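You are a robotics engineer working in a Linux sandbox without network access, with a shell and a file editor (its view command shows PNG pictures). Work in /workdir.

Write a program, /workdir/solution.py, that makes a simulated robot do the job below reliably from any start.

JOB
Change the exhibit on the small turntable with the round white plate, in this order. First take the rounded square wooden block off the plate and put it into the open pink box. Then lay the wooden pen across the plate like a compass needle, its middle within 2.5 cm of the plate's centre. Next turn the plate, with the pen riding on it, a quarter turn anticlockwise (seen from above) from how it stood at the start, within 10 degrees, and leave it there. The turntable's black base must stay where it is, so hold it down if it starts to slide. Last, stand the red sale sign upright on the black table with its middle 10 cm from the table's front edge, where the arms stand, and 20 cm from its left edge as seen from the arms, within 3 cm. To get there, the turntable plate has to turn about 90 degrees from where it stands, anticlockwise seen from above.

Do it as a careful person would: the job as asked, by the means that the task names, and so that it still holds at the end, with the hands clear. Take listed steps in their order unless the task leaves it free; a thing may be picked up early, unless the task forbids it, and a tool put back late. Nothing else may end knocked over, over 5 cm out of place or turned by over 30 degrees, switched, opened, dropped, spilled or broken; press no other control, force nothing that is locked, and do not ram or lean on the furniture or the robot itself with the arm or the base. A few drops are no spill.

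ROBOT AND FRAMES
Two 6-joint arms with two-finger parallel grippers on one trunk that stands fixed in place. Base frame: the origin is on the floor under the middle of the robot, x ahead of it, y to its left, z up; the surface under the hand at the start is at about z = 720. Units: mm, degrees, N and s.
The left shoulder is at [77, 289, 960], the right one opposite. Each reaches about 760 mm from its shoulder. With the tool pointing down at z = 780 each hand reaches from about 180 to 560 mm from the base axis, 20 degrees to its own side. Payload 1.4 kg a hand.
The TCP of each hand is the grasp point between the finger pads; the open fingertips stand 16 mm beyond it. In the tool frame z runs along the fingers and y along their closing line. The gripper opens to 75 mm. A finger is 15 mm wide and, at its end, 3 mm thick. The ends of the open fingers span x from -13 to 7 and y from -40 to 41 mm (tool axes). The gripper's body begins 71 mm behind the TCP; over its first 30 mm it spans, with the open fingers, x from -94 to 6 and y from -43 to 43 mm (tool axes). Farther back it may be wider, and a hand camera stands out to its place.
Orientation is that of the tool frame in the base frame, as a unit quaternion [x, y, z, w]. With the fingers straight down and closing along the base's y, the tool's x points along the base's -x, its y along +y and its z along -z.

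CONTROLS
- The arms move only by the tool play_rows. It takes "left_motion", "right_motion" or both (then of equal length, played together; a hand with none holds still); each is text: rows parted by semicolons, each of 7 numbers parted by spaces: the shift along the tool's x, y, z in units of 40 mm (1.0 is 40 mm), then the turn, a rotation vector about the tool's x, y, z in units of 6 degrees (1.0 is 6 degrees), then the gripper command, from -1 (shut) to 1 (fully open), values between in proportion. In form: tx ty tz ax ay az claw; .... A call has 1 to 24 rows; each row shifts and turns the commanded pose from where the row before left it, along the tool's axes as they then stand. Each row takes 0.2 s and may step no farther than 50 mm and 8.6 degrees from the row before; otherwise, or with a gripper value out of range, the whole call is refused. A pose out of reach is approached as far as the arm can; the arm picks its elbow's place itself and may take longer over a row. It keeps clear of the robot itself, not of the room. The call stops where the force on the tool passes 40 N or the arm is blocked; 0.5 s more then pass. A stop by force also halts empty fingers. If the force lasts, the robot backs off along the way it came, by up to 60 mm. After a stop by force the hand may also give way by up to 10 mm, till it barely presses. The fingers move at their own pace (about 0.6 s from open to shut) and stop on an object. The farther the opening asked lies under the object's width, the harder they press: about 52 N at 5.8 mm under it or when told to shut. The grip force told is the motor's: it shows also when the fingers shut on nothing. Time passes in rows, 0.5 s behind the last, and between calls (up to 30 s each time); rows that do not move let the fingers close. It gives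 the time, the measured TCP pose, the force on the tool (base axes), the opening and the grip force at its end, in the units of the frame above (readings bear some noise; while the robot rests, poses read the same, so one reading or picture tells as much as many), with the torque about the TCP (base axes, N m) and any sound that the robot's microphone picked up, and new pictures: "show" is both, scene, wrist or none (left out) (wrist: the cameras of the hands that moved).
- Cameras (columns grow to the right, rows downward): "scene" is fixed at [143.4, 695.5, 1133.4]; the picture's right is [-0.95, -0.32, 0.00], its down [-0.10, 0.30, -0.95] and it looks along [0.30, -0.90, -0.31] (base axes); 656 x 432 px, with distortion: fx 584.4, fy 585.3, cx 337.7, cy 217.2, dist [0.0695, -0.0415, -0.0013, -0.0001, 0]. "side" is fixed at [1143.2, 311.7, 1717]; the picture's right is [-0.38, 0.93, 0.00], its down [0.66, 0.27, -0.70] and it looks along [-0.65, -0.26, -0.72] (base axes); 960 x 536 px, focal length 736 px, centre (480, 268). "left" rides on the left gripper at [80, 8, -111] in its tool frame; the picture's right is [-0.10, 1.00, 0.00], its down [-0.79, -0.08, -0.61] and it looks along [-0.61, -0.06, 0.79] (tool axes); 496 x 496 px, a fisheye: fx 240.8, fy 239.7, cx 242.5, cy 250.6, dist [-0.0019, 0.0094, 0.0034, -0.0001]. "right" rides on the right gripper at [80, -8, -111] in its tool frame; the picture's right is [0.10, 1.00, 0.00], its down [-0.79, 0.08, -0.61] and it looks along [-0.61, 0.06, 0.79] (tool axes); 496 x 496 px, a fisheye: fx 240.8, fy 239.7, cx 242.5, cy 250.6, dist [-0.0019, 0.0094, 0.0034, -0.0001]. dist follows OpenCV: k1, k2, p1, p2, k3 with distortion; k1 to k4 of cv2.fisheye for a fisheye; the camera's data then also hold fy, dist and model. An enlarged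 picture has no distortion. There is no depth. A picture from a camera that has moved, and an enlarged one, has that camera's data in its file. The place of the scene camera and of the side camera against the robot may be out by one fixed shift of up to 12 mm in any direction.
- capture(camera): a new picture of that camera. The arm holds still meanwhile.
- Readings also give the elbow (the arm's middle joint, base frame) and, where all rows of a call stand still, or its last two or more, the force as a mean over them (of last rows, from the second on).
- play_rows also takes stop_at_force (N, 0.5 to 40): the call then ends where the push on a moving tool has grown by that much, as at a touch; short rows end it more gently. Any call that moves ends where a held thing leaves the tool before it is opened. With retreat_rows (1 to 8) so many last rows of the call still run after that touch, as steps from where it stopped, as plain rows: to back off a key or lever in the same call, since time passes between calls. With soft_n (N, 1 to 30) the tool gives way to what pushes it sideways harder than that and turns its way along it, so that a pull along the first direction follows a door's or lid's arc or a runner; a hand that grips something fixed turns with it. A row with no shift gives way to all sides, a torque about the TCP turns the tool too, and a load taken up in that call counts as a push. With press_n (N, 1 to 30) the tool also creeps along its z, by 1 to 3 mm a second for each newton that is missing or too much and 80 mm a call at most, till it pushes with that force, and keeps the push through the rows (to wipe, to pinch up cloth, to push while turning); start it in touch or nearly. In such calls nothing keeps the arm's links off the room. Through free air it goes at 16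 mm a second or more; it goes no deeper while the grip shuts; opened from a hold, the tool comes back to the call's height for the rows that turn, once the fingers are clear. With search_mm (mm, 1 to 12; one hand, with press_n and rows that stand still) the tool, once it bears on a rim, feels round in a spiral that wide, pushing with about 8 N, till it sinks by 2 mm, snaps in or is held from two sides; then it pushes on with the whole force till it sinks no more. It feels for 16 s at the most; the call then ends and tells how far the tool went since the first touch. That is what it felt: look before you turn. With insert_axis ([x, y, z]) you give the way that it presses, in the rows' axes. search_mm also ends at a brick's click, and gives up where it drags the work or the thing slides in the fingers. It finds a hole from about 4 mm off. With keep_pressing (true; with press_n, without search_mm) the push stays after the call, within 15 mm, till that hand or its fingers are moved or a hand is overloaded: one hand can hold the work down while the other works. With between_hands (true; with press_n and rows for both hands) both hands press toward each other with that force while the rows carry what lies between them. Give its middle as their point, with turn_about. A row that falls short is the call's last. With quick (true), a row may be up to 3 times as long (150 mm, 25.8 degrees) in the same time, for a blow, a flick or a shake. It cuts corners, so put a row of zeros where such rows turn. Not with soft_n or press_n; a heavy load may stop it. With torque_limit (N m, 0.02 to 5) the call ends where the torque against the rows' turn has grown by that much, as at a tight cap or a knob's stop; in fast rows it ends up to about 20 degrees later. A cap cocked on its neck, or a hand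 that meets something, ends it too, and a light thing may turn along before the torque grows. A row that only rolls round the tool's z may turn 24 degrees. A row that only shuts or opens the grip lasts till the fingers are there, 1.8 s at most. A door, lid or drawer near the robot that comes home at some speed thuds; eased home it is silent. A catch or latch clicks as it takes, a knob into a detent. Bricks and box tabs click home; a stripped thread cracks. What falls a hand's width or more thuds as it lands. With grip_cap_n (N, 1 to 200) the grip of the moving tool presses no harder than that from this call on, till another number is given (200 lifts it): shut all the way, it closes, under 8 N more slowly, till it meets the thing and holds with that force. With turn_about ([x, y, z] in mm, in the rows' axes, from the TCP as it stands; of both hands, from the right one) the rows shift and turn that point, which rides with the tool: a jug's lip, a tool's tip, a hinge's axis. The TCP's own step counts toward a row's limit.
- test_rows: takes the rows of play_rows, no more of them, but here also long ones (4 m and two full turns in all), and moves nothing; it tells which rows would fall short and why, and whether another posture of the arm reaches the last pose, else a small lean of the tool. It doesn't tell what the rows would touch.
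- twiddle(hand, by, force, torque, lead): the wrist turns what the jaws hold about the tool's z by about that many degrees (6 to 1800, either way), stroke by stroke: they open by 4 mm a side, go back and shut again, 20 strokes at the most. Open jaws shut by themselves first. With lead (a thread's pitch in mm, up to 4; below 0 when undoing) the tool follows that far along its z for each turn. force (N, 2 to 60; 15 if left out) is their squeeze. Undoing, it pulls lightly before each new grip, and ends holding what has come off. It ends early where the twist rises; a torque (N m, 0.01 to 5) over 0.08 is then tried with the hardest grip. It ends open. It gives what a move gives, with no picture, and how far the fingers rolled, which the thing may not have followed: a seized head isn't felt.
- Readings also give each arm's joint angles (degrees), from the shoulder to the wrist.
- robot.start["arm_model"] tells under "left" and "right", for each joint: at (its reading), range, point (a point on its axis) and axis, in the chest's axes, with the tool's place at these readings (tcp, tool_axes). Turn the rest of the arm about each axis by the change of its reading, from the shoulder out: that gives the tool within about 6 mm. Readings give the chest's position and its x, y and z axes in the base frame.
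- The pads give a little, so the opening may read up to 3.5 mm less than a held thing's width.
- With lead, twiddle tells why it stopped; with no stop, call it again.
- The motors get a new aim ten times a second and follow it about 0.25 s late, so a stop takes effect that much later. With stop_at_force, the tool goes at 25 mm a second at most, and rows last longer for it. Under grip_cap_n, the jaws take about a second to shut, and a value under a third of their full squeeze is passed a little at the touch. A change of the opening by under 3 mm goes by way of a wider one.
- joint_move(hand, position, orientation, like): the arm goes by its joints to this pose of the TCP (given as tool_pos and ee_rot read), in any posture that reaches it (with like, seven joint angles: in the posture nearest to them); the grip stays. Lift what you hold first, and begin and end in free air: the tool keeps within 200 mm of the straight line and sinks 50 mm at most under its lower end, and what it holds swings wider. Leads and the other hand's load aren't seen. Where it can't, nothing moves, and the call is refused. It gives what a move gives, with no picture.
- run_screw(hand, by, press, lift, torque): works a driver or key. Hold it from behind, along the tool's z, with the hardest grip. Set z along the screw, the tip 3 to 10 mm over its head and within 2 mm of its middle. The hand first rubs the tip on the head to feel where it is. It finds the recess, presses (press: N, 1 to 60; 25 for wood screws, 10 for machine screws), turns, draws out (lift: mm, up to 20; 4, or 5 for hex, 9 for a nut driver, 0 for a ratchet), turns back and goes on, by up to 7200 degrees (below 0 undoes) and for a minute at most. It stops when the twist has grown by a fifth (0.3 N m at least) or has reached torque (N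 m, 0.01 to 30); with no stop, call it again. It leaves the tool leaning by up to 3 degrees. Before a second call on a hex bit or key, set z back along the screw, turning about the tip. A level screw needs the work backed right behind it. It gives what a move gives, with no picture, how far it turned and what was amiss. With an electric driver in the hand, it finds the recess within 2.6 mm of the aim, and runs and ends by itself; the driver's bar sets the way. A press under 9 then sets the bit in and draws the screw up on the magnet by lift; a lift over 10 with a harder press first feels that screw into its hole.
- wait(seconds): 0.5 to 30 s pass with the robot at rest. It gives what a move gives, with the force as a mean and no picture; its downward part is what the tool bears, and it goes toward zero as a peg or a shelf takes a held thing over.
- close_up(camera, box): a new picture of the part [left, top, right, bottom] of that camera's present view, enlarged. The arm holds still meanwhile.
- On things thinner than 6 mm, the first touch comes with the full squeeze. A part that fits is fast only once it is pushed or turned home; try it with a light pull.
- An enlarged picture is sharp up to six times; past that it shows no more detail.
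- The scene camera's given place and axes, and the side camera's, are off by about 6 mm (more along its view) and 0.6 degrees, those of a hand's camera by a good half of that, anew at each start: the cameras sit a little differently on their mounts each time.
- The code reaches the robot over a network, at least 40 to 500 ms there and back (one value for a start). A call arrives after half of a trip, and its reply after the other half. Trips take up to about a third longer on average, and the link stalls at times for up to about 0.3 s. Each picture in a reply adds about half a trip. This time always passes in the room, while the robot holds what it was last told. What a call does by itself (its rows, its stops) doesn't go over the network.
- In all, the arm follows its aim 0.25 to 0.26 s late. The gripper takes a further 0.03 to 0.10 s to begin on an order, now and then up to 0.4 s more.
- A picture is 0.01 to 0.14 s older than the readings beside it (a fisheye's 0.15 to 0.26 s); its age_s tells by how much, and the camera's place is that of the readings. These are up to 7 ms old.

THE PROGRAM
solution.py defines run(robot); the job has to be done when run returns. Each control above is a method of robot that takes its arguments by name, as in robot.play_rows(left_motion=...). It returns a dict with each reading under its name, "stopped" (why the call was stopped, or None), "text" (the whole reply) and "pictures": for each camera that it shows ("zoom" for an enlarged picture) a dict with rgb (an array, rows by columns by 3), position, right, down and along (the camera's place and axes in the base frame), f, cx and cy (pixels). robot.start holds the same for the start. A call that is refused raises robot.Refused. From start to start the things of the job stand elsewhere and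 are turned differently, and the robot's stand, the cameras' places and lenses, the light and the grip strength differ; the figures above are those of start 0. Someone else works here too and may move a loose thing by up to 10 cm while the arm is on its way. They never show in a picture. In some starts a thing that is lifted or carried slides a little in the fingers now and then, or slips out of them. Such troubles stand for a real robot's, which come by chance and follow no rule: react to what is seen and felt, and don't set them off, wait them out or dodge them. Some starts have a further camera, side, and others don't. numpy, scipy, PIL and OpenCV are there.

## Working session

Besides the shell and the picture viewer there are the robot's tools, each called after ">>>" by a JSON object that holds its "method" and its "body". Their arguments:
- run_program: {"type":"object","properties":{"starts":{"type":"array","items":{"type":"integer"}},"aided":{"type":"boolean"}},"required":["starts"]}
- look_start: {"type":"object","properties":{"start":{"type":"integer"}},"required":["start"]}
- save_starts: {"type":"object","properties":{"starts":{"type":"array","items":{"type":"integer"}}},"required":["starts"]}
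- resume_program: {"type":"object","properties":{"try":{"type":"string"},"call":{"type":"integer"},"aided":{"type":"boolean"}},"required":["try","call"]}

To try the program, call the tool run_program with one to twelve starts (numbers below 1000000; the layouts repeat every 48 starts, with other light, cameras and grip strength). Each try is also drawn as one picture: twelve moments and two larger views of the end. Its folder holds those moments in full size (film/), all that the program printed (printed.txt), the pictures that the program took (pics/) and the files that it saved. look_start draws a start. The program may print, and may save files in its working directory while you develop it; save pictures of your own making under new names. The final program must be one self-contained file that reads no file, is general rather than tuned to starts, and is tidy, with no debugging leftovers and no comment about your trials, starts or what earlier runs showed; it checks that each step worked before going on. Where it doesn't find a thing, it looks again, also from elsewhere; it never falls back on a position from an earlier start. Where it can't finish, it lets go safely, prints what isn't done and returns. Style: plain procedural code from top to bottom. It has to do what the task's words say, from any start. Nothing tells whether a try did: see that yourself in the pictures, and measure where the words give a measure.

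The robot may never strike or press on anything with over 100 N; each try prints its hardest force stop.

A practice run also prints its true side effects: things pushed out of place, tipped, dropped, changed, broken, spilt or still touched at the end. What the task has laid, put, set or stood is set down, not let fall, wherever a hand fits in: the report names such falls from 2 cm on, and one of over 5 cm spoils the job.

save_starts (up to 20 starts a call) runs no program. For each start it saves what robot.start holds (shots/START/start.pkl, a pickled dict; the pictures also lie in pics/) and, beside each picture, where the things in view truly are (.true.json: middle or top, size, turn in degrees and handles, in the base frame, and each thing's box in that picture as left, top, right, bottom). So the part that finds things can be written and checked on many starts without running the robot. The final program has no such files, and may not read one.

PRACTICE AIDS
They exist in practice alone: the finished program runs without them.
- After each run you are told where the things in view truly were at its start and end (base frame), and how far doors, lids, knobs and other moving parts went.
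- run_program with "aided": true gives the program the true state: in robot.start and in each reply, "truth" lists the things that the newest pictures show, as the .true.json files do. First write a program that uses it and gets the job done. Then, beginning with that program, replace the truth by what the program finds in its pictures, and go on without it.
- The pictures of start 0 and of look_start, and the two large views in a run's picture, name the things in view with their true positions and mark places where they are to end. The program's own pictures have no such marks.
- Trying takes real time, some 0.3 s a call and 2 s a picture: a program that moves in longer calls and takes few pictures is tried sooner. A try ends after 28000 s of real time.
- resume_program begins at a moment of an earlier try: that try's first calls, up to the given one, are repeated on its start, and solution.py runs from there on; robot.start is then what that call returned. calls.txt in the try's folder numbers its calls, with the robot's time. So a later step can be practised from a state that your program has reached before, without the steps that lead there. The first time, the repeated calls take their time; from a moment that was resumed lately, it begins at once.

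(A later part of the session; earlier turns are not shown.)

```bash
cd /workdir; ls runs; cat runs/011_start31/trace.txt | cut -c1-200
```

```text
004_start0
005_start0
006_start0
007_start31
007_start44
008_start0
008_start3
008_start31
009_start0
010_start0
011_start0
011_start26
011_start31
1-1 r survey>travel>move 1 [ 340 -260  950] y0 p8 err [ 0.6  0.1 -0.6] 0.3 gap 75.0 F [4 1 1]
2 LOOK survey
    plate q0.93 at [432.9 -55.5 762. ] yaw -0 tilt 0  TRUE [430.0, -50.0, 758.0] yaw None tilt None 0.0
    box q0.97 at [ 325.9 -397.6  720. ] yaw 68 tilt 0  TRUE [327.0, -398.0, 746.0] yaw -111.0 tilt 0 
    level [4.7 0.5 0.7]
3-3 l survey>travel>move 1 [355 200 980] y0 p3 err [-0.2 -0.1 -0.9] 0.4 gap 75.0 F [ 3 -1  1]
4 LOOK survey
    plate q0.89 at [425.9 -50.9 762. ] yaw -0 tilt 0  TRUE [430.0, -50.0, 758.0] yaw None tilt None 0.0
    table q0.90 at [213.1 368.6 720. ] yaw -1 tilt 0
    pen q0.99 at [463.6 115.  720. ] yaw -1 tilt 0  TRUE [463.0, 119.0, 741.0] yaw 0.0 tilt 0 
    sign q0.00 NOT FOUND  TRUE [718.0, -37.0, 805.0] yaw -90.0 tilt 0 
    level [-1.2  1.3  3.2]
5-5 l survey>travel>move 1 [380 150 990] y0 p50 err [0.  0.5 1. ] 0.4 gap 75.0 F [ 4 -1  1]
6 LOOK survey
    plate q0.99 at [429.8 -55.1 762. ] yaw -0 tilt 0  TRUE [430.0, -50.0, 758.0] yaw None tilt None 0.0
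    sign q0.96 at [739.5 -56.8 720. ] yaw 82 tilt 0  TRUE [718.0, -37.0, 805.0] yaw -90.0 tilt 0 
    level [-1.9  3.8  2.9]
7-7 l survey>read_plate>travel>move 1 [429 -54 894] y-44 p25 err [-0.9  0.6 -0.1] 0.4 gap 75.0 F [-3  3  1]
8 LOOK survey>read_plate
    plate q0.98 at [425.2 -63.5 762. ] yaw -0 tilt 0  TRUE [430.0, -50.0, 758.0] yaw None tilt None 0.0
    block q0.85 at [427.1 -76.7 762. ] yaw 89 tilt 0  TRUE [430.0, -60.0, 782.0] yaw -90.0 tilt 0 
    level [-8.6  3.3  2.9]
10-10 l survey>travel>move 1 [320 310 980] y0 p15 err [ 1.  -0.9 -2.5] 0.1 gap 75.0 F [-1 -1 -2]
11 LOOK box_the_block>locate
    plate q0.94 at [433.4 -56.1 762. ] yaw -0 tilt 0  TRUE [430.0, -50.0, 758.0] yaw None tilt None 0.0
    block q0.77 at [437.6 -61.  762. ] yaw 92 tilt 0  TRUE [430.0, -60.0, 782.0] yaw -90.0 tilt 0 
    level [7.4 0.3 0.7]
12-12 r box_the_block>transfer>pick_up>travel>move 1 [438 -82 869] y92 p35 err [-1.6 -0.5  0.2] 0.2 gap 75.0 F [-8 -2  0]
13 LOOK box_the_block>transfer>pick_up>locate
    plate q0.97 at [426.6 -48.3 762. ] yaw -0 tilt 0  TRUE [430.0, -50.0, 758.0] yaw None tilt None 0.0
    block q0.87 at [425.9 -51.3 762. ] yaw 90 tilt 0  TRUE [430.0, -60.0, 782.0] yaw -90.0 tilt 0 
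    level [ 7.4 -0.5  0.2]
14-14 r box_the_block>transfer>pick_up>move 1 [426 -58 824] y90 p35 err [-0.7  0.1 -1.2] 0.3 gap 38.1 F [2 1 1]
15-17 r box_the_block>transfer>pick_up>move 1 [426 -58 799] y90 p35 err [3.4 5.7 5.5] 1.7 gap 38.1 F [3 1 6]
19-20 r box_the_block>transfer>pick_up>move 1 [428 -52 845] y90 p37 err [-0.8 -1.3 -0.9] 0.7 gap 6.0 F [ 0  0 -2]
21 LOOK box_the_block>transfer>carry
    held q0.88 [424.8 -50.  802.6] yaw 91 tilt 3 change [ 2.8  0.1  1.6 -0.3  3.1  0.3] TRUE ([428.0, -57.0, 819.0], -89.0, 1)
    plate q0.87 at [427.8 -48.7 762. ] yaw 0 tilt 0  TRUE [430.0, -50.0, 758.0] yaw None tilt None 10.5
    box q0.01 NOT FOUND  TRUE [327.0, -398.0, 746.0] yaw -111.0 tilt 0 
    level [ 3.6 -0.7  0.3]
22-23 r box_the_block>transfer>carry>move 19 [ 322 -403  850] y29 p40 err [ 0.7 -0.4 -0.4] 0.3 gap 6.0 F [ 1  0 -3]
24 LOOK box_the_block>transfer>carry
    held q0.87 [ 327.  -398.6  809.3] yaw 30 tilt 0 change [-0.  -0.7  0.7 -0.3  0.3  0.3] TRUE ([324.0, -401.0, 831.0], -150.0, 4)
    plate q0.97 at [433.3 -59.2 762. ] yaw 0 tilt 0  TRUE [430.0, -50.0, 758.0] yaw None tilt None 10.5
    box q0.97 at [ 327.4 -396.6  720. ] yaw 68 tilt 0  TRUE [327.0, -398.0, 746.0] yaw -111.0 tilt 0 
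    level [ 5.   0.6 -0.6]
25-25 r box_the_block>transfer>set_down>move 1 [ 323 -402  776] y29 p40 err [ 0.6 -1.1  0.8] 0.4 gap 6.0 F [0 0 2]
26-27 r box_the_block>transfer>set_down>move 1 [ 323 -402  761] y29 p40 err [0.8 0.4 1.8] 0.5 gap 6.0 F [-4  4  9]
29-29 r box_the_block>transfer>set_down>move 1 [ 319 -404  841] y29 p41 err [ 1.  -0.6 -4.1] 1.1 gap 36.0 F [ 0  1 -2]
30 LOOK box_the_block>locate
    plate q0.98 at [433.8 -59.1 762. ] yaw 0 tilt 0  TRUE [430.0, -50.0, 758.0] yaw None tilt None 10.5
    box q0.94 at [ 328.4 -397.4  720. ] yaw 68 tilt 0  TRUE [328.0, -399.0, 746.0] yaw -111.0 tilt 0 
    block q0.92 at [ 332.1 -401.2  724. ] yaw 28 tilt 0  TRUE [329.0, -404.0, 743.0] yaw -151.0 tilt 0 
    level [ 6.9  0.7 -0.6]
31-31 r box_the_block>park>travel>move 3 [ 320 -310  980] y0 p15 err [-1.  -1.2 -0.7] 0.3 gap 36.0 F [-2 -1 -2]
32 LOOK lay_the_pen>locate
    plate q0.97 at [424.7 -44.7 762. ] yaw 0 tilt 0  TRUE [430.0, -50.0, 758.0] yaw None tilt None 10.5
    pen q0.97 at [464.4 119.3 720. ] yaw -1 tilt 0  TRUE [463.0, 119.0, 741.0] yaw 0.0 tilt 0 
    level [-3.3 -0.4  3.7]
33-34 l lay_the_pen>transfer>pick_up>travel>move 1 [453 119 832] y-1 p25 err [-0.2 -0.5 -0.5] 0.3 gap 75.0 F [-3  2  1]
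35 LOOK lay_the_pen>transfer>pick_up>locate
    plate q0.98 at [426.9 -58.1 762. ] yaw 0 tilt 0  TRUE [430.0, -50.0, 758.0] yaw None tilt None 10.5
    pen q0.97 at [463.1 109.8 720. ] yaw -1 tilt 0  TRUE [463.0, 119.0, 741.0] yaw 0.0 tilt 0 
    level [-6.6  2.2  3.5]
36-37 l lay_the_pen>transfer>pick_up>move 1 [462 110 785] y-1 p25 err [ 1.  -0.7  1.2] 0.1 gap 51.0 F [-4  1  1]
38-38 l lay_the_pen>transfer>pick_up>move 1 [462 110 760] y-1 p25 err [-0.4  0.3 -0.3] 0.2 gap 51.0 F [-1 -2  2]
40-41 l lay_the_pen>transfer>pick_up>move 1 [462 110 799] y-1 p25 err [ 0.1 -0.4  0. ] 0.5 gap 6.0 F [ 5 -2 -4]
42 LOOK lay_the_pen>transfer>carry
    held q0.93 [463.  108.6 760.9] yaw -1 tilt 0 change [-0.2 -0.5  0.9  0.1 -0.  -0.5] TRUE ([463.0, 117.0, 779.0], -1.0, 1)
    plate q0.99 at [428.3 -56.6 762. ] yaw 0 tilt 0  TRUE [430.0, -50.0, 758.0] yaw None tilt None 10.5
    level [-7.5  2.3  3.7]
43-43 l lay_the_pen>transfer>carry>move 12 [428 -56 835] y-44 p25 err [0.3 0.8 1.4] 0.6 gap 6.0 F [0 1 1]
44 LOOK lay_the_pen>transfer>carry
    held q0.91 [430.6 -56.4 796.9] yaw -44 tilt 1 change [ 2.   0.7 -1.4 -0.5  0.4  0.2] TRUE ([434.0, -40.0, 816.0], -43.0, 1)
    plate q0.99 at [424.7 -64.3 762. ] yaw 0 tilt 0  TRUE [430.0, -50.0, 758.0] yaw None tilt None 10.5
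    level [-10.5   3.4   2.9]
45-45 l lay_the_pen>transfer>set_down>move 1 [422 -63 814] y-45 p26 err [ 0.1  0.8 -0.6] 0.3 gap 6.0 F [0 1 2]
46-47 l lay_the_pen>transfer>set_down>move 1 [422 -63 799] y-45 p26 err [-0.6  0.4  1.8] 0.5 gap 6.0 F [ 2 -2  6]
49-49 l lay_the_pen>transfer>set_down>move 1 [420 -61 879] y-44 p26 err [-0.1  1.2 -3.1] 0.1 gap 36.0 F [ 1  0 -2]
50-51 l lay_the_pen>read_plate>travel>move 1 [429 -54 894] y-44 p25 err [0.7 0.6 0.2] 0.5 gap 36.0 F [-1  1  1]
52 LOOK lay_the_pen>read_plate
    plate q0.96 at [427.4 -61.2 762. ] yaw 0 tilt 0  TRUE [430.0, -50.0, 758.0] yaw None tilt None 10.8
    pen q0.96 at [426.1 -59.2 762. ] yaw -44 tilt 0  TRUE [427.0, -46.0, 783.0] yaw -44.0 tilt 0 
    level [-9.4  3.2  2.9]
54-55 l turn_the_plate>read_plate>travel>move 1 [429 -54 894] y-44 p25 err [-0.9  0.9 -0.1] 0.5 gap 36.0 F [-2  2 -1]
56 LOOK turn_the_plate>read_plate
    plate q0.97 at [427.1 -61.8 762. ] yaw 0 tilt 0  TRUE [430.0, -50.0, 758.0] yaw None tilt None 10.8
    pen q0.96 at [425.7 -59.8 762. ] yaw -45 tilt 0  TRUE [427.0, -46.0, 783.0] yaw -44.0 tilt 0 
    level [-10.2   3.3   3. ]
## the plate has turned by 11.0 -0.1 degrees 2.612923718203596
59-59 l turn_the_plate>push_plate_round>travel>move 1 [464  -2 838] y-45 p20 err [ 0.4 -1.3  1.8] 0.7 gap 0.0 F [-1  0  1]
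60-60 l turn_the_plate>push_plate_round>move 1 [464  -2 784] y-45 p20 err [ 0.7 -1.1  0.2] 0.1 gap 0.0 F [ 1 -1  2]
61-61 l turn_the_plate>push_plate_round>move 1 [465  -3 771] y-45 p20 err [ 2.8 -1.8  5.8] 0.8 gap 0.0 F [-4  3  4]
62-62 l turn_the_plate>push_plate_round>move 14 [376 -10 777] y-45 p20 err [ 1.3 -0.4  1.2] 0.3 gap 0.0 F [ 3 -3  0]
63-63 l turn_the_plate>push_plate_round>move 1 [378 -10 855] y-45 p20 err [-1.7  2.9 -7.6] 1.4 gap 0.0 F [ 1  0 -2]
64-64 l turn_the_plate>read_plate>travel>move 1 [429 -54 894] y-44 p25 err [0.4 0.3 1.2] 0.4 gap 0.0 F [-4  3  0]
65 LOOK turn_the_plate>read_plate
    plate q0.95 at [426.8 -61.6 762. ] yaw 0 tilt 0  TRUE [430.0, -50.0, 758.0] yaw None tilt None 78.8
    pen q0.96 at [422.9 -63.9 762. ] yaw 24 tilt 0  TRUE [426.0, -51.0, 783.0] yaw 24.0 tilt 0 
    level [-9.6  3.5  3. ]
## the plate has turned by 78.0 79.1 degrees 2.5149971885375573
68-68 l turn_the_plate>push_plate_round>travel>move 1 [386  -1 838] y-45 p20 err [-0.7 -0.5  0.3] 0.3 gap 0.0 F [ 4 -5 -1]
69-69 l turn_the_plate>push_plate_round>move 1 [386  -1 784] y-45 p20 err [-0.3  0.5  1.7] 0.2 gap 0.0 F [0 0 1]
70-70 l turn_the_plate>push_plate_round>move 1 [386  -1 773] y-45 p20 err [ 0.7 -0.1  4.8] 0.0 gap 0.0 F [-1  1  6]
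71-71 l turn_the_plate>push_plate_round>move 3 [375 -11 778] y-45 p20 err [2.1 0.5 0.8] 0.6 gap 0.0 F [ 2 -2  3]
72-72 l turn_the_plate>push_plate_round>move 1 [375 -11 778] y-45 p20 err [-0.6 -1.8 -0. ] 0.5 gap 0.0 F [-2  2  1]
73-73 l turn_the_plate>push_plate_round>move 1 [374 -12 855] y-45 p20 err [-2.   0.9 -8.2] 1.0 gap 0.0 F [ 1  0 -2]
74-75 l turn_the_plate>read_plate>travel>move 1 [429 -54 894] y-44 p25 err [0.3 0.4 0.1] 0.2 gap 0.0 F [-4  4 -1]
76 LOOK turn_the_plate>read_plate
    plate q0.95 at [427.3 -61.  762. ] yaw 0 tilt 0  TRUE [430.0, -50.0, 758.0] yaw None tilt None 88.4
    pen q0.95 at [423.6 -64.  762. ] yaw 33 tilt 0  TRUE [426.0, -52.0, 783.0] yaw 34.0 tilt 0 
    level [-9.7  3.4  3. ]
## the plate has turned by 87.5 87.8 degrees 3.28892716099959
78 LOOK move_the_sign>locate
    plate q0.95 at [427.3 -61.  762. ] yaw 0 tilt 0  TRUE [430.0, -50.0, 758.0] yaw None tilt None 88.4
    sign q0.97 at [726.2 -53.1 720. ] yaw 86 tilt 0  TRUE [718.0, -37.0, 805.0] yaw -90.0 tilt 0 
    level [-10.4   3.3   2.5]
79-80 l move_the_sign>transfer>pick_up>travel>move 1 [674  15 894] y-39 p80 err [ 0.3  0.2 -0. ] 0.1 gap 0.0 F [-2  0  1]
81 LOOK move_the_sign>transfer>pick_up>locate
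    plate q0.00 NOT FOUND  TRUE [430.0, -50.0, 758.0] yaw None tilt None 88.4
    sign q0.94 at [713.  -43.4 720. ] yaw 90 tilt 0  TRUE [718.0, -37.0, 805.0] yaw -90.0 tilt 0 
    level [-22.5   1.5   4.8]
82-82 l move_the_sign>transfer>pick_up>move 1 [677  12 880] y-40 p75 err [-0.6 -0.5  1. ] 0.4 gap 74.7 F [-5  3  1]
83-83 l move_the_sign>transfer>pick_up>move 1 [718 -22 856] y-40 p75 err [ 0.6  0.9 -0.5] 0.3 gap 74.7 F [-9  4  2]
84-84 l move_the_sign>transfer>pick_up>move 1 [706 -37 856] y-40 p75 err [ 1.5  1.3 -0.9] 0.6 gap 6.0 F [ 9 -3 -2]
86-87 l move_the_sign>transfer>pick_up>move 1 [707 -36 877] y-40 p74 err [-1.8  1.2 -8.8] 1.6 gap 5.7 F [-1  0 -5]
88 LOOK move_the_sign>transfer>carry
    held q0.80 [708.  -40.3 738.5] yaw 138 tilt 2 change [ 0.2 -0.2  5.5  0.8  3.4 -3.2] TRUE ([737.0, -48.0, 816.0], -40.0, 2)
    plate q0.00 NOT FOUND  TRUE [430.0, -50.0, 758.0] yaw None tilt None 88.4
    level [-22.5   1.5   4.8]
89-89 l move_the_sign>transfer>carry>move 6 [614  40 869] y-51 p73 err [-0.9 -0.9 -0.9] 0.4 gap 5.7 F [ 4 -3 -5]
90 LOOK move_the_sign>transfer>carry
    held q0.50 [614.2  33.8 738.4] yaw 127 tilt 2 change [0. 0. 0. 0. 0. 0.] TRUE ([639.0, 16.0, 821.0], -51.0, 2)
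    plate q0.57 NOT FOUND  TRUE [430.0, -50.0, 758.0] yaw None tilt None 88.4
    level [-22.5   1.5   4.8]
91-92 l move_the_sign>transfer>carry>move 6 [515 104 869] y-65 p72 err [-0.  -0.5  0.9] 0.6 gap 5.7 F [ 0 -1 -6]
93 LOOK move_the_sign>transfer>carry
    held q0.68 [516.9  99.7 740.6] yaw 113 tilt 1 change [-0.1 -0.  -0.1  0.5 -2.3  0.7] TRUE ([535.0, 77.0, 828.0], -65.0, 1)
    plate q0.83 at [423.  -50.1 762. ] yaw 0 tilt 0  TRUE [430.0, -50.0, 758.0] yaw None tilt None 88.4
    level [-15.3   0.5   4.9]
94-95 l move_the_sign>transfer>carry>move 6 [408 152 875] y-76 p73 err [-0.  -0.   0.6] 0.4 gap 5.7 F [ 0 -1 -4]
96 LOOK move_the_sign>transfer>carry
    held q0.51 [410.  146.3 746.6] yaw 101 tilt 4 change [-0.2  0.1  0.7 -0.3 -3.4 -1.6] TRUE ([423.0, 122.0, 832.0], -75.0, 1)
    plate q0.72 at [422.3 -48.1 762. ] yaw 0 tilt 0  TRUE [430.0, -50.0, 758.0] yaw None tilt None 88.4
    level [-8.2  0.3  5.1]
97-98 l move_the_sign>transfer>carry>move 6 [309 182 870] y-82 p77 err [0.2 0.1 0.9] 0.5 gap 5.7 F [ 2  4 -4]
99 LOOK move_the_sign>transfer>carry
    held q0.88 [311.2 166.6 741.1] yaw 96 tilt 2 change [-0.7 -0.1 -1.8  0.7  2.2  1.2] TRUE ([322.0, 146.0, 831.0], -81.0, 4)
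    plate q0.54 NOT FOUND  TRUE [430.0, -50.0, 758.0] yaw None tilt None 88.4
    level [-8.2  0.3  5.1]
100-101 l move_the_sign>transfer>set_down>move 1 [308 178 863] y-84 p75 err [-0.9  0.3  1.2] 0.4 gap 5.7 F [-2 -3 -2]
102-102 l move_the_sign>transfer>set_down>move 1 [308 178 848] y-84 p75 err [ 0.2 -0.7  0.3] 0.2 gap 5.7 F [0 1 2]
104-104 l move_the_sign>transfer>set_down>move 1 [306 186 920] y-84 p75 err [1.8 1.3 3.1] 1.0 gap 75.0 F [ 0 -3 -1]
105-106 l move_the_sign>travel>move 1 [381 187 990] y0 p3 err [-0.1  0.4  0.3] 0.5 gap 75.0 F [-4  2 -2]
107 LOOK move_the_sign
    plate q0.87 at [424.5 -54.1 762. ] yaw 0 tilt 0  TRUE [430.0, -50.0, 758.0] yaw None tilt None 88.4
    table q0.91 at [213.5 365.8 720. ] yaw -1 tilt 0
    sign q0.86 at [317.7 133.8 720. ] yaw 97 tilt 0  TRUE [322.0, 141.0, 805.0] yaw -82.0 tilt 0 
    level [-1.9  1.   5.9]
## ['plate', 'table', 'sign'] sign off by [  7.4 -30.4  -0. ]
```

```bash
cd /workdir; cat runs/011_start26/trace.txt | cut -c1-200 | sed -n 28,140p; ls runs/011_start26; cat runs/011_start26/printed.txt
```

```text
12-12 r box_the_block>transfer>pick_up>travel>move 1 [ 431 -112  875] y94 p10 err [0.1 0.3 0.9] 0.1 gap 74.9 F [-5 -2  0]
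13 LOOK box_the_block>transfer>pick_up>locate
    plate q0.88 at [428.6 -85.5 762. ] yaw 0 tilt 0  TRUE [430.0, -100.0, 758.0] yaw None tilt None 0.0
    block q0.86 at [429.2 -93.2 762. ] yaw 92 tilt 0  TRUE [430.0, -110.0, 782.0] yaw -90.0 tilt 0 
    level [ 0.3 -1.7  3.3]
14-15 r box_the_block>transfer>pick_up>move 1 [429 -93 825] y92 p10 err [ 0.6 -1.4  0.7] 0.4 gap 38.0 F [-5 -2  0]
16-17 r box_the_block>transfer>pick_up>move 1 [429 -93 800] y92 p10 err [ 0.9 -0.8  0.9] 0.2 gap 38.0 F [-2  0  1]
19-20 r box_the_block>transfer>pick_up>move 1 [430 -94 841] y92 p10 err [0.3 0.8 1.1] 0.5 gap 5.9 F [ 3  2 -1]
21 LOOK box_the_block>transfer>carry
    held q0.95 [429.6 -92.8 803.7] yaw 92 tilt 3 change [-0.7 -0.   0.6  0.1  3.2 -0.1] TRUE ([429.0, -110.0, 822.0], -90.0, 0)
    plate q0.86 at [430.4 -86.  762. ] yaw 0 tilt 0  TRUE [430.0, -100.0, 758.0] yaw None tilt None -1.3
    box q0.67 NOT FOUND  TRUE [333.0, -340.0, 746.0] yaw 159.0 tilt 0 
    level [-2.8 -1.4  3.7]
22-22 r box_the_block>transfer>carry>move 17 [ 340 -341  848] y-4 p13 err [-1.2  1.2 -0.3] 0.4 gap 5.9 F [ 5  0 -1]
23 LOOK box_the_block>transfer>carry
    held q0.84 [ 339.1 -340.4  809.7] yaw -4 tilt 1 change [-1.5 -0.7  1.  -0.9 -0.8  0.2] TRUE ([332.0, -334.0, 831.0], 174.0, 5)
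    plate q0.96 at [ 423.9 -104.8  762. ] yaw 0 tilt 0  TRUE [430.0, -100.0, 758.0] yaw None tilt None -1.3
    box q0.99 at [ 337.5 -345.2  720. ] yaw 161 tilt 0  TRUE [333.0, -340.0, 746.0] yaw 159.0 tilt 0 
    level [-1.5  2.3  3. ]
24-24 r box_the_block>transfer>set_down>move 1 [ 337 -346  774] y-5 p12 err [1.  0.  0.2] 0.5 gap 5.9 F [0 0 0]
25-26 r box_the_block>transfer>set_down>move 1 [ 337 -346  759] y-5 p12 err [-0.4  0.1  2.2] 0.1 gap 5.9 F [-4  0  7]
28-28 r box_the_block>transfer>set_down>move 1 [ 336 -345  840] y-5 p12 err [-0.7 -1.3 -2.7] 0.3 gap 36.0 F [ 0  0 -2]
29 LOOK box_the_block>locate
    plate q0.98 at [ 422.6 -103.9  762. ] yaw 0 tilt 0  TRUE [430.0, -100.0, 758.0] yaw None tilt None -1.3
    box q0.99 at [ 337.8 -348.8  720. ] yaw 161 tilt 0  TRUE [333.0, -344.0, 746.0] yaw 159.0 tilt 0 
    block q0.88 at [ 338.  -350.7  724. ] yaw -6 tilt 0  TRUE [332.0, -346.0, 743.0] yaw 172.0 tilt 0 
    level [0.5 2.2 2.9]
30-30 r box_the_block>park>travel>move 1 [ 320 -310  980] y0 p15 err [-0.5  0.8 -0.4] 0.1 gap 36.0 F [ 0 -1 -2]
31 LOOK lay_the_pen>locate
    plate q0.98 at [442.5 -89.1 762. ] yaw 0 tilt 0  TRUE [430.0, -100.0, 758.0] yaw None tilt None -1.3
    pen q0.98 at [323.5 102.9 720. ] yaw 3 tilt 0  TRUE [316.0, 102.0, 741.0] yaw 0.0 tilt 0 
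    level [ 5.1  1.1 -0.4]
32-32 l lay_the_pen>park>travel>move 1 [320 310 980] y0 p15 err [ 0.8 -0.9  1.5] 0.4 gap 74.9 F [2 1 2]
33-33 r lay_the_pen>transfer>pick_up>travel>move 1 [326 103 835] y3 p5 err [0.2 0.4 1.4] 0.7 gap 36.0 F [ -4 -10   0]
34 LOOK lay_the_pen>transfer>pick_up>locate
    plate q0.96 at [435.  -79.4 762. ] yaw 0 tilt 0  TRUE [430.0, -100.0, 758.0] yaw None tilt None -1.3
    pen q0.90 at [302.6 115.2 720. ] yaw -177 tilt 0  TRUE [316.0, 102.0, 741.0] yaw 0.0 tilt 0 
    level [-2.8 -1.9  2.5]
35-35 r lay_the_pen>transfer>pick_up>move 1 [303 115 785] y3 pnan err [ 0.4 -0.6  1.2] 0.6 gap 50.5 F [ 0 -2  2]
36-36 r lay_the_pen>transfer>pick_up>move 1 [303 115 760] y3 pnan err [-0.3  1.  -1.5] 0.2 gap 50.5 F [0 0 2]
38-39 r lay_the_pen>transfer>pick_up>move 1 [301 117 798] y3 p0 err [1.3 2.2 1.9] 0.5 gap 5.9 F [ 5  6 -3]
40 LOOK lay_the_pen>transfer>carry
    held q0.86 [306.7 120.1 756.3] yaw -178 tilt 2 change [-2.6 -2.4 -5.6  1.3 -2.5 -0.3] TRUE ([317.0, 105.0, 776.0], 0.0, 1)
    plate q1.00 at [433.4 -77.8 762. ] yaw 0 tilt 0  TRUE [430.0, -100.0, 758.0] yaw None tilt None -1.3
    level [-3.  -2.5  3.1]
41-42 r lay_the_pen>transfer>carry>move 14 [428 -75 841] y-35 p3 err [2.6 2.1 3. ] 0.9 gap 5.9 F [3 2 0]
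43 LOOK lay_the_pen>transfer>carry
    held q0.87 [437.2 -76.1 798.6] yaw 145 tilt 2 change [-1.   0.4 -1.4 -0.2  1.3  0.3] TRUE ([439.0, -84.0, 823.0], -38.0, 4)
    plate q0.96 at [432.7 -94.9 762. ] yaw 0 tilt 0  TRUE [430.0, -100.0, 758.0] yaw None tilt None -1.3
    level [-0.6 -0.4  3.3]
44-45 r lay_the_pen>transfer>carry>move 4 [429 -90 842] y-57 p2 err [-1.8 -1.4 -0.7] 0.3 gap 5.9 F [ 3  2 -1]
46 LOOK lay_the_pen>transfer>carry
    held q0.86 [431.1 -97.1 795.5] yaw 123 tilt 1 change [-0.9  0.1 -0.8  0.   0.7 -0.2] TRUE ([433.0, -105.0, 818.0], -59.0, 2)
    plate q1.00 at [430.5 -96.9 762. ] yaw 0 tilt 0  TRUE [430.0, -100.0, 758.0] yaw None tilt None -1.3
    level [-1.  -0.2  3.1]
47-48 r lay_the_pen>transfer>carry>move 30 [ 435 -102  843] y123 p2 err [1.3 0.5 0.5] 0.6 gap 5.9 F [ 1  0 -1]
49 LOOK lay_the_pen>transfer>carry
    held q0.87 [431.2 -96.2 798.6] yaw -57 tilt 1 change [-0.4 -0.8  1.2  0.4 -0.7  0. ] TRUE ([431.0, -108.0, 819.0], 120.0, 2)
    plate q0.89 at [426.7 -84.4 762. ] yaw 0 tilt 0  TRUE [430.0, -100.0, 758.0] yaw None tilt None -1.3
    level [-2.4 -1.4  2.9]
50-51 r lay_the_pen>transfer>carry>move 26 [420 -82 842] y-31 p2 err [ 0.9 -0.1 -0.1] 0.5 gap 5.9 F [4 1 0]
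52 LOOK lay_the_pen>transfer>carry
    held q0.87 [426.  -84.6 797.3] yaw 149 tilt 0 change [ 1.5  0.6  0.4 -0.5 -0.4  0.1] TRUE ([428.0, -92.0, 821.0], -34.0, 2)
    plate q0.93 at [432.6 -95.5 762. ] yaw 0 tilt 0  TRUE [430.0, -100.0, 758.0] yaw None tilt None -1.3
    level [-0.5 -0.3  3.3]
53-53 r lay_the_pen>transfer>carry>move 5 [429 -91 842] y-57 p2 err [-0.6  0.4  0.2] 0.1 gap 5.9 F [ 4  3 -1]
54 LOOK lay_the_pen>transfer>carry
    held q0.86 [432.  -95.6 796.4] yaw 123 tilt 1 change [-0.5  0.1 -0.7 -0.   0.8 -0.3] TRUE ([434.0, -103.0, 818.0], -59.0, 2)
    plate q1.00 at [430.9 -97.1 762. ] yaw 0 tilt 0  TRUE [430.0, -100.0, 758.0] yaw None tilt None -1.3
    level [-1.1 -0.1  3. ]
## setback: the arm has no clear way to where it has to go
55-55 r let_go>move 1 [428 -90 809] y-57 p2 err [ 0.8 -0.7  2. ] 0.7 gap 5.9 F [1 2 1]
57-57 r let_go>move 1 [429 -91 890] y-57 p3 err [ 1.1 -0.4 -0.1] 0.2 gap 44.9 F [ 1  2 -1]
59 LOOK lay_the_pen>locate
    plate q0.97 at [442.3 -89.7 762. ] yaw 0 tilt 0  TRUE [430.0, -100.0, 758.0] yaw None tilt None -1.3
    pen q0.96 at [ 453.3 -102.8  762. ] yaw -58 tilt 0  TRUE [436.0, -104.0, 783.0] yaw -60.0 tilt 0 
    level [ 5.8  1.1 -0.5]
60-61 l lay_the_pen>transfer>pick_up>travel>move 1 [445 -90 873] y-58 p30 err [-14.4  54.7  17.1] 8.1 gap 74.9 F [-4  8  0]
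62 LOOK lay_the_pen>transfer>pick_up>locate
    plate q0.96 at [ 430.3 -100.9  762. ] yaw 0 tilt 0  TRUE [430.0, -100.0, 758.0] yaw None tilt None -1.3
    pen q0.95 at [ 438.8 -110.7  762. ] yaw -58 tilt 0  TRUE [436.0, -104.0, 783.0] yaw -60.0 tilt 0 
    level [ 2.9  1.4 -1.6]
63-64 l lay_the_pen>transfer>pick_up>travel>move 1 [ 433 -101  874] y-58 p25 err [-1.7 65.2 12.8] 9.0 gap 74.9 F [-5  7  1]
65 LOOK lay_the_pen>transfer>pick_up>locate
    plate q0.97 at [ 430.5 -100.9  762. ] yaw 0 tilt 0  TRUE [430.0, -100.0, 758.0] yaw None tilt None -1.3
    pen q0.96 at [ 438.8 -110.5  762. ] yaw -58 tilt 0  TRUE [436.0, -104.0, 783.0] yaw -60.0 tilt 0 
    level [ 2.8  1.4 -1.7]
66-67 l lay_the_pen>transfer>pick_up>travel>move 1 [ 433 -101  874] y-58 p25 err [-1.7 64.9 12.8] 9.0 gap 74.9 F [-5  7  1]
68 LOOK lay_the_pen>transfer>pick_up>locate
    plate q0.97 at [ 430.4 -100.9  762. ] yaw 0 tilt 0  TRUE [430.0, -100.0, 758.0] yaw None tilt None -1.3
    pen q0.96 at [ 438.2 -109.5  762. ] yaw -58 tilt 0  TRUE [436.0, -104.0, 783.0] yaw -60.0 tilt 0 
    level [ 2.6  1.4 -1.6]
69-70 l lay_the_pen>transfer>pick_up>travel>move 1 [ 432 -100  874] y-58 p25 err [-1.1 63.7 12.6] 9.0 gap 74.9 F [-5  7  1]
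71 LOOK lay_the_pen>transfer>pick_up>locate
    plate q0.97 at [ 430.4 -101.   762. ] yaw 0 tilt 0  TRUE [430.0, -100.0, 758.0] yaw None tilt None -1.3
    pen q0.96 at [ 438.4 -110.1  762. ] yaw -58 tilt 0  TRUE [436.0, -104.0, 783.0] yaw -60.0 tilt 0 
    level [ 2.6  1.4 -1.6]
72-73 l lay_the_pen>transfer>pick_up>travel>move 1 [ 432 -100  874] y-58 p25 err [-1.3 64.2 12.6] 9.0 gap 74.9 F [-5  7  1]
74 LOOK lay_the_pen>transfer>pick_up>locate
    plate q0.97 at [ 430.3 -101.   762. ] yaw 0 tilt 0  TRUE [430.0, -100.0, 758.0] yaw None tilt None -1.3
    pen q0.95 at [ 438.3 -110.   762. ] yaw -58 tilt 0  TRUE [436.0, -104.0, 783.0] yaw -60.0 tilt 0 
    level [ 2.6  1.4 -1.6]
75-76 l lay_the_pen>transfer>pick_up>travel>move 1 [ 432 -100  874] y-58 p25 err [-0.8 64.  12.6] 9.0 gap 74.9 F [-4  6  2]
77 LOOK lay_the_pen>transfer>pick_up>locate
    plate q0.97 at [ 430.4 -101.   762. ] yaw 0 tilt 0  TRUE [430.0, -100.0, 758.0] yaw None tilt None -1.3
    pen q0.95 at [ 438.4 -110.   762. ] yaw -58 tilt 0  TRUE [436.0, -104.0, 783.0] yaw -60.0 tilt 0 
    level [ 2.8  1.4 -1.6]
## setback: the pen doesn't stay in one place
79-79 l let_go>move 1 [431 -36 950] y-50 p29 err [ -5.7   4.  -43. ] 2.7 gap 74.9 F [-3  5 -6]
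82-82 r let_go>move 1 [428 -92 950] y-57 p3 err [  2.4 -11.7 -14.9] 3.6 gap 74.9 F [-1 -3 -6]
84 LOOK lay_the_pen>locate
    plate q0.89 at [ 430.2 -100.   762. ] yaw 0 tilt 0  TRUE [430.0, -100.0, 758.0] yaw None tilt None -1.3
    pen q0.96 at [ 438.  -108.4  762. ] yaw -58 tilt 0  TRUE [436.0, -104.0, 783.0] yaw -60.0 tilt 0 
calls.txt
film
film.png
log.pkl
pics
printed.txt
solution.py
trace.txt
solution.py:1025: RuntimeWarning: invalid value encountered in arccos
  _say('%d-%d' % (n + 1, _TRUE.get('n', 0)), arm.name[0], _stack(), len(goals), g[:3, 3].round().astype(int), 'y%.0f p%.0f' % (heading(np.cross(g[:3, 1], UP)), np.degrees(np.arccos(-g[2, 2]))), 'err', e[:3], '%.1f' % np.linalg.norm(e[3:]), 'gap', arm.gap, 'F', np.round(_LOG[-1][2][arm.name + '_wrist_force']).astype(int))
setback: the arm has no clear way to where it has to go
setback: the pen doesn't stay in one place
setback: the pen doesn't stay in one place
setback: the pen doesn't stay in one place
calls 121 pictures 39 cpu 13
```

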